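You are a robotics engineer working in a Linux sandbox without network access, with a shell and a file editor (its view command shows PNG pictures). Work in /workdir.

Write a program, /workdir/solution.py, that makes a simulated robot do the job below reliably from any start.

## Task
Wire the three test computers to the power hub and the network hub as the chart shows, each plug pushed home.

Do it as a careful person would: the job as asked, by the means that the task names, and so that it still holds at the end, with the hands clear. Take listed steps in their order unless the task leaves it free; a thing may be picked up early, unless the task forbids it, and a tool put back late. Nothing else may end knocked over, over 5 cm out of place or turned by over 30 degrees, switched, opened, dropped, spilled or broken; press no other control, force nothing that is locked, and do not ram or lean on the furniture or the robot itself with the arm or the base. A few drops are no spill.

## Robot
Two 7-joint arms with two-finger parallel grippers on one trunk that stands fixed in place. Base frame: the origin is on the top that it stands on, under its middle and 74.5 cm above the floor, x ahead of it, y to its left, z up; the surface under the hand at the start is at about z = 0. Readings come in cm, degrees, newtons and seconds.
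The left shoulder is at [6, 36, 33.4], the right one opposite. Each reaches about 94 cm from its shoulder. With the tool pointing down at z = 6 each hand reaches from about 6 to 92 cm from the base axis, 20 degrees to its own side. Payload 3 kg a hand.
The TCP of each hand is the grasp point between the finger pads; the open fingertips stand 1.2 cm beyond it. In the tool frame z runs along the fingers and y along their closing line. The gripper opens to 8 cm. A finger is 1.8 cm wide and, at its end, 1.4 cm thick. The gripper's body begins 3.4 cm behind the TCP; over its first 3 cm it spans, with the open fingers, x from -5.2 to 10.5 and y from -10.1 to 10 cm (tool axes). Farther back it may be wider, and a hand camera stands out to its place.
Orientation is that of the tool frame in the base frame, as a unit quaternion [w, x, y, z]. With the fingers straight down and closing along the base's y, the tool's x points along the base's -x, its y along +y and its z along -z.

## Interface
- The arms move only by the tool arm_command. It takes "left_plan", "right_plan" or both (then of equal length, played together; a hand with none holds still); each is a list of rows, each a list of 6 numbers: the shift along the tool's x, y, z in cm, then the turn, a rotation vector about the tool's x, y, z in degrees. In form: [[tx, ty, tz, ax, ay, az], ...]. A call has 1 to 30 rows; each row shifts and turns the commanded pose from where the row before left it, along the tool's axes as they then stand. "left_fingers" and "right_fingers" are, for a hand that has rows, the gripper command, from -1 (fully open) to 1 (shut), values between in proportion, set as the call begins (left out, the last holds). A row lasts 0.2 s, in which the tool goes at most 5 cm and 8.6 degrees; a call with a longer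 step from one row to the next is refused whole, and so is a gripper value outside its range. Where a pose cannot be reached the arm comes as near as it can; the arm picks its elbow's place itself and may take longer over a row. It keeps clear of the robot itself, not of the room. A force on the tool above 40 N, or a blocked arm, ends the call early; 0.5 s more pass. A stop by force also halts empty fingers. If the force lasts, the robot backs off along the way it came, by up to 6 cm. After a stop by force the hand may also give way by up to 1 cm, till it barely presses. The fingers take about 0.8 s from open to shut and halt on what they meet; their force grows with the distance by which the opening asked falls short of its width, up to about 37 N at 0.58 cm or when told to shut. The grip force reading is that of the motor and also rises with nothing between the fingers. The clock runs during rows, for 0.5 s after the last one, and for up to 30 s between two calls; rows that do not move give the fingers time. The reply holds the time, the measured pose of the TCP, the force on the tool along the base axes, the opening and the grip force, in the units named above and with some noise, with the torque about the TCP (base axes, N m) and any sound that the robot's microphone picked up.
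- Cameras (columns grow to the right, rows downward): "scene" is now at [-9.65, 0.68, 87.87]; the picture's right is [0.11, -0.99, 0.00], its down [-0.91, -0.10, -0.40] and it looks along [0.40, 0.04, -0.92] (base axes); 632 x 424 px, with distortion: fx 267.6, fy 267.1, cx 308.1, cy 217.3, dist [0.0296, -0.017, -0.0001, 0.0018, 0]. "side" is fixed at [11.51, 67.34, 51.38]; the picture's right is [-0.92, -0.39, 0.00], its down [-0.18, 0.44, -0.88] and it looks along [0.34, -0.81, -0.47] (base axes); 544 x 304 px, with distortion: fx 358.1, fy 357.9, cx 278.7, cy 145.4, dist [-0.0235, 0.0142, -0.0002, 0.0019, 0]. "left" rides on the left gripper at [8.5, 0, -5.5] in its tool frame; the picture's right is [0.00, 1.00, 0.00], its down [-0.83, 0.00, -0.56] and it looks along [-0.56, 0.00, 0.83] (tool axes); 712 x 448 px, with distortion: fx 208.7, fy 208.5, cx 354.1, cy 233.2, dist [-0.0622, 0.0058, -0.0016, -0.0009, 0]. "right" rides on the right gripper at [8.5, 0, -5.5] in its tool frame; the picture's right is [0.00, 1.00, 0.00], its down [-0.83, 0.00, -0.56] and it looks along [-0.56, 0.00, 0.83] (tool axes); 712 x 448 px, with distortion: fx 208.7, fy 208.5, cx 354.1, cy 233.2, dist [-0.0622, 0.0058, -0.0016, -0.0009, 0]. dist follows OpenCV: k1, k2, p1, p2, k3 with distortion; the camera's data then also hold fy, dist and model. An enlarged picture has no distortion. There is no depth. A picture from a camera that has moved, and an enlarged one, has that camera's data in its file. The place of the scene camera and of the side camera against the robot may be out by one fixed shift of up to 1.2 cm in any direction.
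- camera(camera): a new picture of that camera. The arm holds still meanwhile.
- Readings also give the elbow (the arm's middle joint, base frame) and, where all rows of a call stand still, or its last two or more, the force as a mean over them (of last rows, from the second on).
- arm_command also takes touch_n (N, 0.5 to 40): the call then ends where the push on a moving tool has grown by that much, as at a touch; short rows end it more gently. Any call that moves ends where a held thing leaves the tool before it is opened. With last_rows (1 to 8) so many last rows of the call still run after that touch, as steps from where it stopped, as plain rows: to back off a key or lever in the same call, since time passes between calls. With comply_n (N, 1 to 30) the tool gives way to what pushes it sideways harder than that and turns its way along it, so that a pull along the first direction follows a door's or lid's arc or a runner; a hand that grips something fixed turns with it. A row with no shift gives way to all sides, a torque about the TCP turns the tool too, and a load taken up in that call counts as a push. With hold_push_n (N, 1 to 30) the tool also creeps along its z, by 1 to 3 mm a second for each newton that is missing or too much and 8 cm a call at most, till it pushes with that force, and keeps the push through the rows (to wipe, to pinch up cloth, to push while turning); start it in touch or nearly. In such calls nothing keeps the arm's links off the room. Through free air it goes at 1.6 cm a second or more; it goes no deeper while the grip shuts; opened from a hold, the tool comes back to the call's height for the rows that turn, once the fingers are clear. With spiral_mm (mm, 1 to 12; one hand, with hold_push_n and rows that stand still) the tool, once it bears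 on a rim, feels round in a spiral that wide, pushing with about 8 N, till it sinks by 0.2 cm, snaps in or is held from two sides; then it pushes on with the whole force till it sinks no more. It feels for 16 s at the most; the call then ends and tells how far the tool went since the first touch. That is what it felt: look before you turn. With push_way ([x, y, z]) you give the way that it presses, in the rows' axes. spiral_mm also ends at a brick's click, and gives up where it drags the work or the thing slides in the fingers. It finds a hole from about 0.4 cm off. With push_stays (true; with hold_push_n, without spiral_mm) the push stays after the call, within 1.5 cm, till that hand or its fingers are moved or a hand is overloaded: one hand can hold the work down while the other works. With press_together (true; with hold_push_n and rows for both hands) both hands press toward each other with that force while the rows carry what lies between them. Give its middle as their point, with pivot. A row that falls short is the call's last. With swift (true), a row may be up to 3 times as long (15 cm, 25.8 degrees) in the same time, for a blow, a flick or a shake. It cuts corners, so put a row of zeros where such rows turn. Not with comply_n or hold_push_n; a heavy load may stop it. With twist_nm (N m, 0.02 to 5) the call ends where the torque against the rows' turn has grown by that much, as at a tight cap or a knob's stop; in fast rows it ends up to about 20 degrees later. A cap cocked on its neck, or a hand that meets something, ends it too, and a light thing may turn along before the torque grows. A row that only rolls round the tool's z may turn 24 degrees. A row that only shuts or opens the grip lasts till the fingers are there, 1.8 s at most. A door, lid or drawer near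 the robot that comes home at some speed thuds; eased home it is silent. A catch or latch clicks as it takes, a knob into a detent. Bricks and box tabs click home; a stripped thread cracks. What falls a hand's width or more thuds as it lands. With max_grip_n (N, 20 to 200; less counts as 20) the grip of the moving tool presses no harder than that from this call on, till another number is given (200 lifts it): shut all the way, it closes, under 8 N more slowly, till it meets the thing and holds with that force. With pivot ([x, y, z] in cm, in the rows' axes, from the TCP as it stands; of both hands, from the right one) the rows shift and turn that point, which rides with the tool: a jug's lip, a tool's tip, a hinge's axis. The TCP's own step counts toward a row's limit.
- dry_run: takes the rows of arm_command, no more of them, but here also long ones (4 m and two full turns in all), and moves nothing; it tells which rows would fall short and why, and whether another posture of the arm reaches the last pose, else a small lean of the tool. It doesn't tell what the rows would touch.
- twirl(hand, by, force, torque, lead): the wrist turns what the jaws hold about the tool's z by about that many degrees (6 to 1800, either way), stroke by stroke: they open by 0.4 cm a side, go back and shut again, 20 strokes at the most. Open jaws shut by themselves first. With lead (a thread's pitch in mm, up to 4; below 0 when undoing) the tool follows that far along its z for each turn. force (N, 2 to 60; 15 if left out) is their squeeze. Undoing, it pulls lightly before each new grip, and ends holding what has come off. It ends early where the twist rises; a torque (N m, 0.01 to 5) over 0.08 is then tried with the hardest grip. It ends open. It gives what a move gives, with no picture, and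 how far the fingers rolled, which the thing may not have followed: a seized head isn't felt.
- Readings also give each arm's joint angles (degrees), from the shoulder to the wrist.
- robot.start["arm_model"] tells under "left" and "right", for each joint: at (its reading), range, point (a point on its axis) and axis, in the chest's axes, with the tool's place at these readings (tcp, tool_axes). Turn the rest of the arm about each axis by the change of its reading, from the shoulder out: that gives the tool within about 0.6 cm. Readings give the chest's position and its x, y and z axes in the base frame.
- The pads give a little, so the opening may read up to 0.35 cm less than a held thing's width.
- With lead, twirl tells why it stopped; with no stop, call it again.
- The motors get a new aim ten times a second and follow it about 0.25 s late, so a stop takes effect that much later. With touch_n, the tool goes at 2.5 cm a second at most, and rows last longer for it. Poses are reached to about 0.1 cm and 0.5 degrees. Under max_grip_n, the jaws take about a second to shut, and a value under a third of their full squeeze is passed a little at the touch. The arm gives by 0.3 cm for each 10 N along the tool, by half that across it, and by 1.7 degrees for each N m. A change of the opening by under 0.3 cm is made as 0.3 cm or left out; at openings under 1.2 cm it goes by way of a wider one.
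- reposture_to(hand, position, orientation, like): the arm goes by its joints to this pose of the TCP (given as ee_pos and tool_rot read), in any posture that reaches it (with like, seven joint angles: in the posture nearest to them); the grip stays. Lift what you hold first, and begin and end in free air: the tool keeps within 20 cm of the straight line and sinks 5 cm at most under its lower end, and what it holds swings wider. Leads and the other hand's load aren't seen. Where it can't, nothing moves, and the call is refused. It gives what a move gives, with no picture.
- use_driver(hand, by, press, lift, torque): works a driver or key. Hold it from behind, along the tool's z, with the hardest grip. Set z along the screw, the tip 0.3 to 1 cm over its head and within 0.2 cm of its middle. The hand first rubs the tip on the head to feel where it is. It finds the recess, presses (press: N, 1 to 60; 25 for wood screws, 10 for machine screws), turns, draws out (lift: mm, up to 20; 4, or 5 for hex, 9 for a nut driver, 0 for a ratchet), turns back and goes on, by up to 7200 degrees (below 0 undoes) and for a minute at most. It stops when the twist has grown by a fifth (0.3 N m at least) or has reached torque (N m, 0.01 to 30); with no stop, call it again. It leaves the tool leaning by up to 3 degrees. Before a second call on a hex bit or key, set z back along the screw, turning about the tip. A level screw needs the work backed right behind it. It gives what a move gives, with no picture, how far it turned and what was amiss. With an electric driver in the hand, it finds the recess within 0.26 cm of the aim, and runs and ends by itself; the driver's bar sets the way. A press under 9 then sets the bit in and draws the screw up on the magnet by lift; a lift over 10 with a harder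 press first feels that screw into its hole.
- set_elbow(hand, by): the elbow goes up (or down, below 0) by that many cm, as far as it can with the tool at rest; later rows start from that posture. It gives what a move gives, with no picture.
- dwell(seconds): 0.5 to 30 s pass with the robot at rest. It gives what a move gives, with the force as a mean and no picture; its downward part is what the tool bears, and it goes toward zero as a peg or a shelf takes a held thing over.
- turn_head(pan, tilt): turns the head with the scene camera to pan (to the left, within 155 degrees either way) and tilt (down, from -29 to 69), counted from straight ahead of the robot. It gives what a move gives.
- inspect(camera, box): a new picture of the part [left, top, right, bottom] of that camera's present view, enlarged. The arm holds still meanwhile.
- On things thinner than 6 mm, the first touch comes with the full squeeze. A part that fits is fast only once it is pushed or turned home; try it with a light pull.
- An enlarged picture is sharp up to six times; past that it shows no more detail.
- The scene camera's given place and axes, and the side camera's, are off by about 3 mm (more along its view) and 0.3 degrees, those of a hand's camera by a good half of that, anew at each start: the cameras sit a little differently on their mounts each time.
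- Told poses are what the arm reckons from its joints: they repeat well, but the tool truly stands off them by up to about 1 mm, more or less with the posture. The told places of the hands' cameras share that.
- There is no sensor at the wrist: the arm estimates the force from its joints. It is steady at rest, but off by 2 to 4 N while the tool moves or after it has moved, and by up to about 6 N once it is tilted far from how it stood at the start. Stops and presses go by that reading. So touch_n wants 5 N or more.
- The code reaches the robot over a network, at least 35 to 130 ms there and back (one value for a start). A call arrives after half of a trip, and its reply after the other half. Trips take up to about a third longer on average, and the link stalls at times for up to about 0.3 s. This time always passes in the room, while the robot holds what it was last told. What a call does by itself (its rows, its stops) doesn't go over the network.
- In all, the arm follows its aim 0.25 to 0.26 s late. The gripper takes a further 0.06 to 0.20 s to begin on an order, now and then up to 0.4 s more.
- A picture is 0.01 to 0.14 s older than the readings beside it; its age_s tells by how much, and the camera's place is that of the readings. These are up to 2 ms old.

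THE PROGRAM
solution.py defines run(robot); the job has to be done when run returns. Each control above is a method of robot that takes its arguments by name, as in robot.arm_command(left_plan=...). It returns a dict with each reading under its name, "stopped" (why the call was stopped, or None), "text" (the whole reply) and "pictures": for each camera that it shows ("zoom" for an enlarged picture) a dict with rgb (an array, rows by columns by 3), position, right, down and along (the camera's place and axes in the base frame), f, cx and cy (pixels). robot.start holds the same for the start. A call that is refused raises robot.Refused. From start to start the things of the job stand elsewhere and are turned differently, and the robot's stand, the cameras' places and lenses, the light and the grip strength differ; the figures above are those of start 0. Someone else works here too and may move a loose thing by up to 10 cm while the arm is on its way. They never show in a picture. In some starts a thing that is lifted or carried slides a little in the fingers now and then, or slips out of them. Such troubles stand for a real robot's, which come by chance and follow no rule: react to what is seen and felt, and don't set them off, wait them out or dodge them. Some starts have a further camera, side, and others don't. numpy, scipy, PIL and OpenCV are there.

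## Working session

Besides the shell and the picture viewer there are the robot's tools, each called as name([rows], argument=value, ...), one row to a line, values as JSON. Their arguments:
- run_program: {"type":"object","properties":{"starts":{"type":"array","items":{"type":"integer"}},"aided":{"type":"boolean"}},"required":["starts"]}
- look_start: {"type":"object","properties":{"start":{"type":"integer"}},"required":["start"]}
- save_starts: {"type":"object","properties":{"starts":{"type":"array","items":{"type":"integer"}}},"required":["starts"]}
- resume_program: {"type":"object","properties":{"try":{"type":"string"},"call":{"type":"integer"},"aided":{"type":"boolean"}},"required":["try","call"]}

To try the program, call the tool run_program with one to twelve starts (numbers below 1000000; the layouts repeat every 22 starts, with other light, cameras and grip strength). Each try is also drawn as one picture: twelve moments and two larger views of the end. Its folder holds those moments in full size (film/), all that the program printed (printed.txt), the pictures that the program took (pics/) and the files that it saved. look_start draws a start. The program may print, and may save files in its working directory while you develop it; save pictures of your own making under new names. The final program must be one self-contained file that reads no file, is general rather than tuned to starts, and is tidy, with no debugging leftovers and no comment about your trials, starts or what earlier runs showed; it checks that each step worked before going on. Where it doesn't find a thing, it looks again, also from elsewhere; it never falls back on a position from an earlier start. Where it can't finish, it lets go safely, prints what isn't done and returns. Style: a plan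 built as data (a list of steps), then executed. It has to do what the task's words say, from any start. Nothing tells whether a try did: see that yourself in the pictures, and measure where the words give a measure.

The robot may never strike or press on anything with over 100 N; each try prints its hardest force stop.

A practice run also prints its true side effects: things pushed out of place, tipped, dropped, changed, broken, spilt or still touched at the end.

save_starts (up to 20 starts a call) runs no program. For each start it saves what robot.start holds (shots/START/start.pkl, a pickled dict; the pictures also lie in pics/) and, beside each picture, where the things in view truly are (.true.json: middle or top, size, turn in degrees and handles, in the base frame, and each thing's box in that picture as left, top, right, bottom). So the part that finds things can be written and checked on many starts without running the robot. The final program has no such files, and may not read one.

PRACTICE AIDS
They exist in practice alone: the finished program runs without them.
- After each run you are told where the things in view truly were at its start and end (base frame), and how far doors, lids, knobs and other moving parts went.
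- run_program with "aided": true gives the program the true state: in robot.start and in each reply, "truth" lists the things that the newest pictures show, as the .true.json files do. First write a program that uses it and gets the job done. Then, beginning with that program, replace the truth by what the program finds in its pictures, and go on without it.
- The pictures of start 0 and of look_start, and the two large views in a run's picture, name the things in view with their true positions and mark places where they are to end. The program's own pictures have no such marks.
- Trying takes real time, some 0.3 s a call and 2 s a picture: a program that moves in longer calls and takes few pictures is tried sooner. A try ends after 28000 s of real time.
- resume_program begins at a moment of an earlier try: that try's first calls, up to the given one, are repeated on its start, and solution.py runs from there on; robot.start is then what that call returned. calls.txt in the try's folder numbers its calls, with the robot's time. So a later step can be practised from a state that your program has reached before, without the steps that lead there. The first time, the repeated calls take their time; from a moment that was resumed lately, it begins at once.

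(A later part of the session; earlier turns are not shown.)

```bash
cd /workdir && ls dev dev/parts runs && wc -l dev/parts/*.py solution.py && cat dev/build.sh && cat dev/parts/10_geom.py dev/parts/20_fingers.py
```

```text
dev:
base.py
build.sh
exp1.py
exp2.py
exp3.py
exp4.py
exphead.py
harness.py
kin.py
parts
t.py
u.py
v1.py

dev/parts:
10_geom.py
20_fingers.py
30_rig.py
35_chart.py
40_leads.py
50_grasp.py
70_hand.py
80_job.py

runs:
003_start0
004_start0
005_start0
006_start0
007_start0
007_start12
007_start5
008_start13
008_start2
009_start0
010_start0
011_start1
011_start12
011_start3
011_start5
011_start9
   181 dev/parts/10_geom.py
    25 dev/parts/20_fingers.py
    72 dev/parts/30_rig.py
    95 dev/parts/35_chart.py
   258 dev/parts/40_leads.py
   132 dev/parts/50_grasp.py
   104 dev/parts/70_hand.py
   312 dev/parts/80_job.py
  1231 solution.py
  2410 total
#!/bin/bash
cd /workdir; if [ "$1" = final ]; then cat dev/parts/*.py > solution.py; else cat dev/parts/*.py dev/harness.py $@ > solution.py; fi; python -m py_compile solution.py && wc -l solution.py
"""Wires the three test computers to the power hub and the network hub as the chart shows.

Lengths are in cm, angles in degrees and forces in N, in the base frame unless said otherwise.
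"""
import itertools
from collections import namedtuple

import cv2
import numpy as np
from scipy import ndimage, optimize
from scipy.spatial.transform import Rotation

UP = np.array([0.0, 0.0, 1.0])
TOOL_DOWN = np.diag([-1.0, 1.0, -1.0])
CAMERA_PLACE = np.array([8.5, 0.0, -5.5])
CAMERA_AXES = np.array([[0.0, 1.0, 0.0], [-0.8266, 0.0, -0.5628], [-0.5628, 0.0, 0.8266]])


# ------------------------------------------------------------------ geometry

def turn(yaw=0.0, pitch=0.0, roll=0.0):
    """Axes (forward, left, up) of a thing headed at yaw, nose up by pitch, rolled about its length."""
    return Rotation.from_euler("ZYX", [yaw, -pitch, roll], degrees=True).as_matrix()


def tool_axes(yaw=0.0, pitch=0.0, roll=0.0):
    """Axes of a tool that points down with its camera behind; pitch swings the fingers forward."""
    return turn(yaw, 0.0, roll) @ turn(0.0, pitch) @ TOOL_DOWN


def heading(yaw):
    return turn(yaw)[:, 0]


def yaw_of(vector):
    return float(np.degrees(np.arctan2(vector[1], vector[0])))


def wrap(angle):
    return (angle + 180.0) % 360.0 - 180.0


def unit(vectors):
    return vectors / (np.linalg.norm(vectors, axis=-1, keepdims=True) + 1e-12)


def at_height(point, z):
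    return np.array([point[0], point[1], z])


def smoothstep(value, low, high):
    return np.clip((value - low) / (high - low), 0.0, 1.0)


# ------------------------------------------------------------------ pictures

def sample(image, uv):
    """Values of an image at an array of pixel positions."""
    flat = np.asarray(uv, np.float32).reshape(-1, 2)
    padded = np.zeros((-(-len(flat) // 1024) * 1024, 2), np.float32)
    padded[:len(flat)] = flat
    values = cv2.remap(image, padded.reshape(-1, 1024, 2), None, cv2.INTER_LINEAR,
                       borderMode=cv2.BORDER_REPLICATE)
    values = values.reshape(len(padded), *image.shape[2:])[:len(flat)]
    return values.reshape(*np.shape(uv)[:-1], *image.shape[2:])


class View:
    """A picture with the place and the lens of its camera; of a hand camera, also with the tool's pose."""

    def __init__(self, picture, shift=(0.0, 0.0, 0.0)):
        self.rgb = np.asarray(picture["rgb"], np.float32)
        self.axes = np.array([picture["right"], picture["down"], picture["along"]], float)
        self.tool = self.axes.T @ CAMERA_AXES
        self.tcp = np.asarray(picture["position"], float) - self.tool @ CAMERA_PLACE
        self.eye = np.asarray(picture["position"], float) + self.tool @ shift
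        self.focal = np.array([picture["f"], picture.get("fy", picture["f"])], float)
        self.centre = np.array([picture["cx"], picture["cy"]], float)
        self.dist = np.asarray(picture.get("dist", np.zeros(5)), float)
        self.size = np.array(self.rgb.shape[1::-1])

    def project(self, points):
        local = (np.asarray(points, float) - self.eye) @ self.axes.T
        xy = local[..., :2] / np.maximum(local[..., 2:], 1e-3)
        if self.dist.any():
            k1, k2, p1, p2, k3 = self.dist
            x, y = xy[..., 0], xy[..., 1]
            r2 = np.minimum(x * x + y * y, 9.0)
            radial = 1 + r2 * (k1 + r2 * (k2 + r2 * k3))
            xy = np.stack([x * radial + 2 * p1 * x * y + p2 * (r2 + 2 * x * x),
                           y * radial + p1 * (r2 + 2 * y * y) + 2 * p2 * x * y], -1)
        return xy * self.focal + self.centre

    def rays(self, uv):
        """Directions of the pixels of an enlarged picture, which has no distortion."""
        xy = (np.asarray(uv, float) - self.centre) / self.focal
        return unit(xy @ self.axes[:2] + self.axes[2])

    def holds(self, uv, margin=0):
        return ((uv >= margin) & (uv <= self.size - 1 - margin)).all(-1)

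    def pixels_per_cm(self, point):
        return self.focal[0] / ((np.asarray(point) - self.eye) @ self.axes[2])

    def grey(self, blur=0.8):
        return cv2.GaussianBlur(self.rgb.mean(-1), (0, 0), blur)


def find_steps(image, uv, normals, reach):
    """Where along each normal the image rises most steeply: (offset in pixels, steepness)."""
    steps = np.arange(-np.ceil(reach) - 1, np.ceil(reach) + 1.25, 0.5)
    tangents = normals[:, ::-1] * [1, -1]
    lines = uv[:, None] + steps[:, None] * normals[:, None]
    profile = sum(sample(image, lines + k * tangents[:, None]) for k in (-1.5, 0.0, 1.5)) / 3
    slope = profile[:, 2:] - profile[:, :-2]
    nearness = 1 - 0.4 * (steps[2:-2] / (reach + 1)) ** 2
    best = 1 + np.argmax(slope[:, 1:-1] * nearness, 1)
    before, peak, after = (slope[np.arange(len(uv)), best + k] for k in (-1, 0, 1))
    fine = np.clip(0.5 * (before - after) / np.minimum(before - 2 * peak + after, -1e-6), -1, 1)
    return steps[1:-1][best] + 0.5 * fine, peak


Edges = namedtuple("Edges", "view image points normals")


def fit_edges(outline, place, start, spread, reaches, least):
    """Moves a model until its edges lie on those of the pictures.

    outline(params) lists Edges: points in the model's own frame, and picture normals along which
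    the image rises there. place(params, points) puts such points into the base frame. spread is
    how far each parameter may be from start, reaches are the search widths (cm) round by round,
    and least is the faintest step that counts. Returns the parameters and the share of the edge
    points that were found where the model has them.
    """
    params, share = np.array(start, float), 0.0
    for reach in reaches:
        found, total = [], 0
        for view, image, points, normals in outline(params):
            placed = place(params, points)
            uv = view.project(placed)
            inside = view.holds(uv, 3)
            if not inside.any():
                continue
            scale = view.pixels_per_cm(placed.mean(0))
            offset, steep = find_steps(image, uv[inside], normals[inside], max(reach * scale, 2.0))
            keep = steep > least
            normals = normals[inside][keep]
            found.append((view, points[inside][keep], normals, uv[inside][keep] + offset[keep, None] * normals, scale))
            total += inside.sum()
        if sum(len(item[1]) for item in found) < 8:
            return params, 0.0

        def misses(values):
            return np.concatenate([((view.project(place(values, points)) - goal) * normals).sum(1) / scale
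                                   for view, points, normals, goal, scale in found])

        tolerance = max(reach / 4, 0.012)
        for _ in range(5):
            miss = misses(params)
            nudges = np.diag(np.asarray(spread) * 1e-3)
            slope = np.stack([(misses(params + nudge) - miss) / 1e-3 for nudge in nudges], 1)
            weight = 1 / (1 + (miss / tolerance) ** 2) ** 2 / (3 * tolerance) ** 2
            step = np.linalg.solve(slope.T @ (slope * weight[:, None]) + np.eye(len(params)),
                                   -slope.T @ (weight * miss) - (params - start) / spread)
            params = params + step * spread
        share = float((np.abs(misses(params)) < 0.03).sum() / total)
    return params, share


def segment(a, b, count):
    """Points spread along a line, with its direction at each."""
    a, b = np.asarray(a, float), np.asarray(b, float)
    return a + np.linspace(0, 1, count)[:, None] * (b - a), np.tile(unit(b - a), (count, 1))


def picture_normals(view, points, tangents, toward):
    """Picture normals of edges in space, each pointing to the side where `toward` leads."""
    uv = view.project(points)
    normals = unit(view.project(points + 0.01 * tangents) - uv)[:, ::-1] * [1, -1]
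    return normals * np.sign(((view.project(points + 0.01 * toward) - uv) * normals).sum(1))[:, None]


# ------------------------------------------------------------------ the fingers, to calibrate a hand camera

def camera_shift(view, opening):
    """How far a hand camera sits from its told place (tool axes), from a picture of the open fingers."""
    tcp, axes, grey = view.tcp, view.tool, np.sqrt(view.grey())
    seams = []
    for side in (-1, 1):
        rear, top = side * (opening / 2 + 0.95), side * (opening / 2 + 0.807)
        for a, b in (([0.87, rear, -0.4], [0.87, rear, 0.85]), ([0.8, top, -0.51], [-0.7, top, -0.51])):
            points, tangents = segment(a, b, 20)
            normals = picture_normals(view, tcp + points @ axes.T, tangents @ axes.T, side * axes[:, 1])
            seams.append(Edges(view, grey, points, normals))

    def place(shift, points):
        return tcp + (points - shift) @ axes.T

    points, normals = (np.concatenate([getattr(s, part) for s in seams]) for part in ("points", "normals"))
    tries = np.array(list(itertools.product(np.arange(-0.56, 0.6, 0.08), repeat=3)))
    uv = view.project(place(tries[:, None], points))
    rise = sample(grey, uv + 2.5 * normals) - sample(grey, uv - 2.5 * normals)
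    start = tries[np.argmax(np.clip(rise, -1, 1.5).sum(1))]
    shift, share = fit_edges(lambda _: seams, place, start, [1, 1, 1], (0.12, 0.06, 0.04), 0.08)
    return shift if share > 0.7 else None
```

```bash
cd /workdir && cat dev/parts/70_hand.py dev/parts/80_job.py
```

```text
# ------------------------------------------------------------------ the hands

STILL = [0.0] * 6


class Hand:
    """One arm: keeps the pose it was last told, moves it along straight lines and takes its pictures."""

    def __init__(self, robot, name):
        self.robot, self.name = robot, name
        self.side = 1.0 if name == "left" else -1.0
        self.shoulder = (np.array(robot.start["chest position"], float)
                         + np.array(robot.start["arm_model"][name]["point"][1]) @ robot.start["chest axes"])
        self.lens = robot.start["pictures"][name]
        self.shift, self.sounds = np.zeros(3), []
        self.aim = Pose(None, 0.0, 0.0)
        self.read(robot.start)
        self.take_measured()

    def read(self, reply):
        w, x, y, z = reply[f"{self.name}_tool_rot"]
        self.tcp = np.array(reply[f"{self.name}_ee_pos"], float)
        self.axes = Rotation.from_quat([x, y, z, w]).as_matrix()
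        self.opening = float(reply[f"{self.name}_grip_width"])
        self.stopped = reply.get("stopped")
        self.sounds += [sound for sound in ("snap", "pop") if sound in str(reply.get("heard"))]

    def take_measured(self):
        """Takes the measured pose for the one last told."""
        yaw, pitch, _ = Rotation.from_matrix(self.axes @ TOOL_DOWN).as_euler("ZYX", degrees=True)
        self.aim, self.aim_axes = Pose(self.tcp, self.aim.yaw + wrap(yaw - self.aim.yaw), -pitch), self.axes

    def command(self, rows, opening=None, **options):
        if opening is not None:
            options[f"{self.name}_fingers"] = float(np.clip(1 - opening / 4, -1, 1))
        self.read(self.robot.arm_command(**{f"{self.name}_plan": rows}, **options))

    def waypoints(self, poses, stride):
        points, last = [], self.aim
        for pose in poses:
            turning = np.hypot(pose.yaw - last.yaw, pose.pitch - last.pitch)
            count = int(np.ceil(max(np.linalg.norm(pose.place - last.place) / stride, turning / 7.0, 1e-6)))
            points += [Pose(*(a + (b - a) * k / count for a, b in zip(last, pose))) for k in range(1, count + 1)]
            last = pose
        return points

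    def rows_to(self, points):
        rows, place, axes = [], self.aim.place, self.aim_axes
        for point in points:
            spin = Rotation.from_matrix(axes.T @ tool_axes(point.yaw, point.pitch)).as_rotvec(degrees=True)
            spin *= min(1.0, 8.4 / (np.linalg.norm(spin) + 1e-9))
            rows.append([float(v) for v in (*(axes.T @ (point.place - place)), *spin)])
            place, axes = point.place, axes @ Rotation.from_rotvec(spin, degrees=True).as_matrix()
        return rows, axes

    def move(self, *poses, stride=4.0, rest=0, opening=None, loaded=False, **options):
        """Goes through poses in straight lines and tells whether it got to the last.

        A loaded hand gives way, so its measured pose says nothing about the one it was told.
        """
        points = self.waypoints(poses, stride)
        for first in range(0, len(points), 28):
            part, start = points[first:first + 28], self.aim
            rows, axes = self.rows_to(part)
            self.command(rows + [STILL] * (rest if part[-1] is points[-1] else 0), opening, **options)
            self.aim, self.aim_axes = part[-1], axes
            if self.stopped:
                self.take_measured()
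                if "on the row's line" in self.stopped and np.allclose(start[1:], part[-1][1:]) and len(poses) == 1:
                    way = unit(part[-1].place - start.place)
                    self.aim = start._replace(place=start.place + ((self.tcp - start.place) @ way) * way)
                    self.aim_axes = axes
                return False
        off = np.linalg.norm(self.tcp - self.aim.place)
        skew = np.degrees(Rotation.from_matrix(self.axes.T @ self.aim_axes).magnitude())
        if not loaded and (off > (0.09 if rest else 0.4) or skew > (0.7 if rest else 2.0)):
            self.take_measured()
        return loaded or (off < 0.8 and skew < 4.0)

    def shift_by(self, offset, **options):
        return self.move(self.aim._replace(place=self.aim.place + offset), **options)

    def rise_to(self, z, **options):
        return self.aim.place[2] >= z or self.shift_by((z - self.aim.place[2]) * UP, **options)

    def set_fingers(self, opening):
        self.command([STILL] * 4, opening)

    def look(self, point, zoom):
        """A picture of the hand's camera, enlarged round a point."""
        right, down, along = CAMERA_AXES @ self.axes.T
        whole = View({**self.lens, "position": self.tcp + self.axes @ CAMERA_PLACE,
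                      "right": right, "down": down, "along": along}, self.shift)
        half = whole.size / zoom / 2
        middle = np.clip(whole.project(point), half, whole.size - half)
        box = [int(round(v)) for v in (*(middle - half), *(middle + half))]
        return View(self.robot.inspect(camera=self.name, box=box)["pictures"]["zoom"], self.shift)


def camera_pose(eye, yaw, pitch):
    """The hand's pose that puts its camera at a place."""
    return Pose(eye - tool_axes(yaw, pitch) @ CAMERA_PLACE, yaw, pitch)


# ------------------------------------------------------------------ the order of the wires

def hanging_course(rig, wire):
    """Roughly where a wire will lie once both its plugs are in."""
    a, b = (socket.y for socket in wire.sockets)
    depth = np.sqrt(2 * (CABLE_LENGTH / np.pi) ** 2 - ((a - b) / 2) ** 2)
    angle = np.linspace(0, np.pi, 40)
    local = np.stack([-BODY - RELIEF - depth * np.sin(angle), (a + b) / 2 + (a - b) / 2 * np.cos(angle), 0 * angle], 1)
    return on_rig(rig, local)[:, :2]


def in_the_way(course, lead):
    """How much a cable along a course would hinder taking the plugs of a lead."""
    return sum(smoothstep(np.linalg.norm(course - plug.xy, axis=1).min(), 3.6, 2.0) for plug in lead)


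def middle_of(lead):
    return (lead[0].xy + lead[1].xy) / 2


def order_wires(rig, wires, leads):
    """The wires in the order that leaves the fewest plugs under cables, each with where its lead lies."""
    courses = {wire: hanging_course(rig, wire) for wire in wires}
    loose = {(a, b): in_the_way(np.concatenate([plug.cable[:33] for plug in a] + [[plug.xy for plug in a]]), b)
             for a, b in itertools.permutations(leads, 2)}
    hung = {(wire, lead): in_the_way(courses[wire], lead) for wire in wires for lead in leads}
    far = {(wire, lead): np.linalg.norm(courses[wire].mean(0) - middle_of(lead)) for wire in wires for lead in leads}

    def trouble(order):
        order = [(wire, lead) for wire, lead in order if lead]
        return (sum(hung[wire, later] + 1.5 * loose[later, lead]
                    for (wire, lead), (_, later) in itertools.combinations(order, 2))
                + sum((far[wire, lead] / 25) ** 2 for wire, lead in order))

    shares = []
    for colour in sorted({wire.colour for wire in wires}):
        own, found = [wire for wire in wires if wire.colour == colour], [l for l in leads if l[0].colour == colour]
        found = (found + [None] * len(own))[:len(own)]
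        shares.append([list(zip(own, share)) for share in itertools.permutations(found)])
    best = min((order for share in itertools.product(*shares) for order in itertools.permutations(sum(share, []))),
               key=trouble)
    return [(wire, lead and middle_of(lead)) for wire, lead in sorted(best, key=lambda item: item[1] is None)]


# ------------------------------------------------------------------ the job

class Job:
    """The state of the work, and the steps that advance it; each step tells whether it worked."""

    VIEWPOINTS = ((-14.0, -1.0), (-9.0, 9.0), (-9.0, -9.0), (-17.0, 5.0))

    def __init__(self, robot):
        self.robot = robot
        self.hands = [Hand(robot, name) for name in ("left", "right")]
        self.hand = self.rig = self.wires = None
        self.seated = {}

    @property
    def room(self):
        return Room(self.rig, self.hand.shoulder, self.seated)

    def over_rig(self, x, y, z, pitch=0.0):
        return Pose(at_height(on_rig(self.rig, [x, y, 0.0]), z), self.rig[3], pitch)

    def look_from(self, eye, pitch):
        """Brings the camera to a place, facing the rig."""
        pose = camera_pose(eye, self.rig[3], pitch)
        self.hand.rise_to(TRAVEL_Z + 1.5)
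        return self.hand.move(pose, rest=1)

    # -------------------------------------------------------------- getting ready

    def find_rig(self):
        self.rig = spot_rig(View(self.robot.start["pictures"]["scene"]))
        for pan in (0.0, -30.0, 30.0):
            if self.rig is None:
                for hand in self.hands:
                    hand.move(Pose(np.array([35.0, 40.0 * hand.side, 42.0]), 0.0, 0.0))
                self.robot.turn_head(pan=pan, tilt=60.0)
                self.rig = spot_rig(View(self.robot.camera(camera="scene")["pictures"]["scene"]))
        return self.rig is not None

    def choose_hand(self):
        """The arm nearer the rig does the work; the other one moves aside."""
        self.hand, idle = self.hands if self.rig[1] > 0 else self.hands[::-1]
        idle.rise_to(32.0)
        idle.move(Pose(idle.shoulder + [35.0, 15.0 * idle.side, 9.0], 0.0, 0.0))
        self.hand.rise_to(32.0)
        return self.hand.move(self.over_rig(-5.0, 0.0, 32.0), opening=8.0)

    def measure_sockets(self):
        """Calibrates the camera on the open fingers, then fits the rig to the rims of its sockets."""
        hand, middle = self.hand, [socket for socket in SOCKETS.values() if abs(socket.y) < 11]

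        def look(y, back, zoom):
            hand.move(self.over_rig(-back, y, 10.0), rest=2)
            return hand.look(on_rig(self.rig, [0.0, y, 0.5]), zoom)

        for y, back in ((0.0, 3.0), (2.0, 4.5), (-3.0, 2.0)):
            shift = camera_shift(look(y, back, 2.2), hand.opening)
            hand.shift = hand.shift if shift is None else shift
            view = look(y, back, 2.2)
            rig, share = fit_rims([view], search_rims(view, self.rig, middle), middle, [1, 1, 1, 2])
            if share > 0.5:
                views = [view, look(17.0, back, 3.0), look(-17.0, back, 3.0)]
                rig, share = fit_rims(views, rig, list(SOCKETS.values()), [1, 1, 1, 2])
                if share > 0.5:
                    self.rig = rig
                    return True
        return False

    def read_wiring(self):
        for x, y, z in ((3.0, 0.0, 36.0), (0.0, 3.0, 33.0), (5.0, -3.0, 40.0), (-4.0, 0.0, 36.0)):
            self.hand.move(self.over_rig(-3.0, y, z), self.over_rig(x, y, z), rest=1)
            self.wires = read_chart(self.hand.look(on_rig(self.rig, [14.0, 0.0, 5.0]), 2.2), self.rig)
            if self.wires:
                return True
        return False

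    # -------------------------------------------------------------- looking

    def survey(self, viewpoint=0):
        """The map of the whole bench in front of the rig."""
        x, y = self.VIEWPOINTS[viewpoint % len(self.VIEWPOINTS)]
        self.look_from(at_height(on_rig(self.rig, [x, y, 0.0]), 45.0), -25.0)
        views = [self.hand.look(at_height(on_rig(self.rig, [-17.0, side, 0.0]), 0.0), 2.45) for side in (14.0, -14.0)]
        return Bench(views, self.rig, on_rig(self.rig, [-18.0, 0.0, 0.0]), (22.0, 42.0))

    def loose_leads(self, bench, colour):
        wires = [wire for wire in self.wires if wire.colour == colour and not self.joined(wire)]
        anchors = [socket for wire in wires for socket in wire.sockets if socket in self.seated]
        return find_leads(bench, colour, len(wires), anchors, self.seated) if wires else []

    def joined(self, wire):
        return all(socket in self.seated for socket in wire.sockets)

    def look_closely(self, plug):
        """The map round a plug from straight above, and the plug on it; None for a plug that has gone."""
        middle = at_height(plug.xy - 1.5 * heading(plug.yaw)[:2], 0.0)
        for pitch, ahead in itertools.product((-25.0, -35.0), (0.0, 3.0, 6.0)):
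            eye = middle + ahead * unit(at_height(middle - self.hand.shoulder, 0.0)) + 21 * UP
            if self.room.reaches(camera_pose(eye, self.rig[3], pitch)):
                break
        self.look_from(eye, pitch)
        bench = Bench([self.hand.look(middle, 2.4)], self.rig, middle, (12.0, 14.0), 0.05)
        close = refine_plug(bench, plug)
        return bench, close

    # -------------------------------------------------------------- one wire

    def next_end(self, wire, leads, near):
        """The plug to move next and its socket: of two loose ones, that whose move opens the lead's fold a little."""
        anchored = [a for a, b in leads if b.socket in wire.sockets]
        free = [lead for lead in leads if not lead[1].socket]
        empty = sorted((socket for socket in wire.sockets if socket not in self.seated), key=lambda socket: -socket.y)
        if len(empty) == 1:
            return (anchored[0], empty[0]) if anchored else None
        if not free:
            return None
        lead = min(free, key=lambda lead: 0 if near is None else np.linalg.norm(middle_of(lead) - near))
        left = turn(self.rig[3] + 90)[:2, 0]
        plugs = sorted(lead, key=lambda plug: -plug.width if wire.colour == "black" else -plug.xy @ left)
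        if wire.colour == "black":
            empty.sort(key=lambda socket: socket.kind)

        def trouble(end):
            plug, socket = end
            other = in_rig(self.rig, at_height(plug.partner.xy, 0.0))[1]
            gap = (socket.y - other) * self.side_of(wire, socket)
            return max(4.0 - gap, 0.0) + 0.15 * max(gap - 12.0, 0.0)

        return min(zip(plugs, empty), key=trouble)

    @staticmethod
    def side_of(wire, socket):
        return np.sign(2 * socket.y - sum(end.y for end in wire.sockets))

    def connect(self, wire, near):
        """Plugs in both ends of a wire, moving a plug to a better place first where it lies badly."""
        failures, misses = [], 0
        for _ in range(14):
            if self.joined(wire) or misses > len(self.VIEWPOINTS):
                break
            bench = self.survey(misses)
            end = self.next_end(wire, self.loose_leads(bench, wire.colour), near)
            close, plug = self.look_closely(end[0]) if end else (None, None)
            grasp = plug and choose_grasp(close, self.room, plug, failures)
            if not grasp:
                misses += 1
                continue
            socket, near = end[1], middle_of((plug, plug.partner))
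            rest = choose_rest(bench, self.room, end[0], grasp, self.side_of(wire, socket))
            if not self.pick_up(close, plug, grasp):
                failures.append(grasp.pose.place[:2])
                continue
            lift = self.hand.tcp[2] - grasp.pose.place[2]
            fits = [end for end in wire.sockets if end not in self.seated and grasp.direct
                    and abs(self.hand.opening + 0.08 - SHAPES[end.kind].width) < 0.09]
            socket = socket if socket in fits or not fits else fits[0]
            if fits and self.push_in(socket, grasp, lift):
                self.seated[socket] = wire.colour
            else:
                self.put_down(rest or grasp.pose, 1.2 if grasp.direct and not fits else 0.0)
        return self.joined(wire)

    def pick_up(self, bench, plug, grasp):
        """Takes hold as planned, and tells whether something of the right thickness is in the fingers."""
        hand, pose = self.hand, grasp.pose
        hand.move(pose._replace(place=at_height(pose.place, TRAVEL_Z + 1)), opening=grasp.opening, rest=1)
        spot = pose.place + [0, 0, 0.5 - pose.place[2]]
        if not still_there(Bench([hand.look(spot, 3.0)], self.rig, spot, (6.0, 6.0), 0.05), plug, grasp):
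            return False
        hand.move(pose._replace(place=pose.place + 3.8 * UP), stride=1.0)
        hand.move(pose._replace(place=pose.place - 0.1 * (grasp.behind > 0) * UP), stride=0.35, touch_n=9.0)
        if hand.tcp[2] < pose.place[2] + 0.5:
            hand.set_fingers(0.0)
            if hand.opening > 0.15:
                return True
            hand.set_fingers(grasp.opening)
        hand.rise_to(TRAVEL_Z, stride=2.0)
        return False

    def carry(self, pose):
        """Takes what the hand holds over the other cables to above a pose; tells whether it still holds it."""
        hand, width = self.hand, self.hand.opening
        hand.rise_to(TRAVEL_Z, stride=1.5)
        hand.move(pose._replace(place=at_height(pose.place, TRAVEL_Z)), stride=1.5, rest=1)
        return hand.opening > 0.6 * width

    def put_down(self, pose, drop):
        hand = self.hand
        if hand.opening > 0.15 and self.carry(pose):
            hand.move(pose._replace(place=pose.place + (drop + 0.1) * UP), stride=0.5, touch_n=9.0)
        hand.set_fingers(hand.opening + 1.2)
        hand.rise_to(TRAVEL_Z, stride=2.0)

    def push_in(self, socket, grasp, lift):
        """Pushes the held plug home and lets go. A miss is felt round in a spiral, a jam is eased by tilting."""
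        hand, shape, yaw, forward = self.hand, SHAPES[socket.kind], self.rig[3], heading(self.rig[3])
        to_tip = (np.array([BODY / 2 + shape.tip, 0.0, shape.height / 2 - lift])
                  - finger_pose(np.zeros(2), 0.0, grasp.pose.pitch).place)
        mouth = socket_place(self.rig, socket)

        def pose(depth, tilt=0.0):
            return Pose(mouth + depth * forward - turn(yaw, tilt) @ to_tip, yaw, grasp.pose.pitch + tilt)

        def snapped():
            return hand.sounds[heard:][-1:] == ["snap"]

        if not self.carry(pose(-0.9)) or not hand.move(pose(-0.9), stride=0.5, touch_n=12.0):
            return False
        heard, width = len(hand.sounds), hand.opening
        for tilt in (0.0, 6.0, -6.0, 12.0, -12.0):
            for _ in range(2):
                hand.move(pose(-0.7, tilt), stride=0.5, rest=2)
            hand.move(pose(shape.tip + 0.9, tilt), stride=0.2, touch_n=24.0, loaded=True)
            if not snapped():
                hand.shift_by(-0.1 * forward, loaded=True)
                hand.command([STILL] * 2, hold_push_n=25.0, spiral_mm=5.0, push_way=list(map(float, hand.axes.T @ forward)))
            hand.take_measured() if hand.stopped else None
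            if snapped():
                hand.move(hand.aim._replace(place=hand.aim.place + ((hand.tcp - hand.aim.place) @ forward) * forward),
                          loaded=True)
                hand.set_fingers(shape.width + 0.45)
                hand.shift_by(4.0 * UP - 0.2 * forward, stride=1.0)
                return True
            miss = hand.tcp - pose(0.0, tilt).place
            depth = miss @ forward
            hand.shift_by(-(depth + 0.7) * forward, stride=0.4)
            if depth < 0.15 or hand.opening < 0.6 * width:
                break
            mouth = mouth + miss - depth * forward
        return False

    # -------------------------------------------------------------- the end

    def plan_wiring(self):
        bench = self.survey()
        leads = [lead for colour in ("black",) + COLOURS for lead in self.loose_leads(bench, colour) if not lead[1].socket]
        return order_wires(self.rig, [wire for wire in self.wires if not self.joined(wire)], leads)

    def stand_clear(self):
        if self.hand:
            self.hand.set_fingers(max(self.hand.opening + 0.4, 1.9))
            self.hand.rise_to(TRAVEL_Z + 3)
            self.hand.move(self.over_rig(-6.0, 0.0, 32.0))


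Step = namedtuple("Step", "what action arguments")


def run(robot):
    job = Job(robot)
    preparation = [Step("find the rig", job.find_rig, ()),
                   Step("bring a hand over the rig", job.choose_hand, ()),
                   Step("measure the sockets", job.measure_sockets, ()),
                   Step("read the chart", job.read_wiring, ())]
    for step in preparation:
        if not step.action(*step.arguments):
            job.stand_clear()
            print(f"Nothing is wired: could not {step.what}.")
            return
    for _ in range(2):
        plan = [Step(f"join {wire.sockets[0].name} to {wire.sockets[1].name}", job.connect, (wire, near))
                for wire, near in job.plan_wiring()]
        undone = [step for step in plan if not step.action(*step.arguments)]
        if not undone:
            break
    job.stand_clear()
    print("\n".join(f"Not done: {step.what}." for step in undone) or "All six leads are in as the chart shows.")
```

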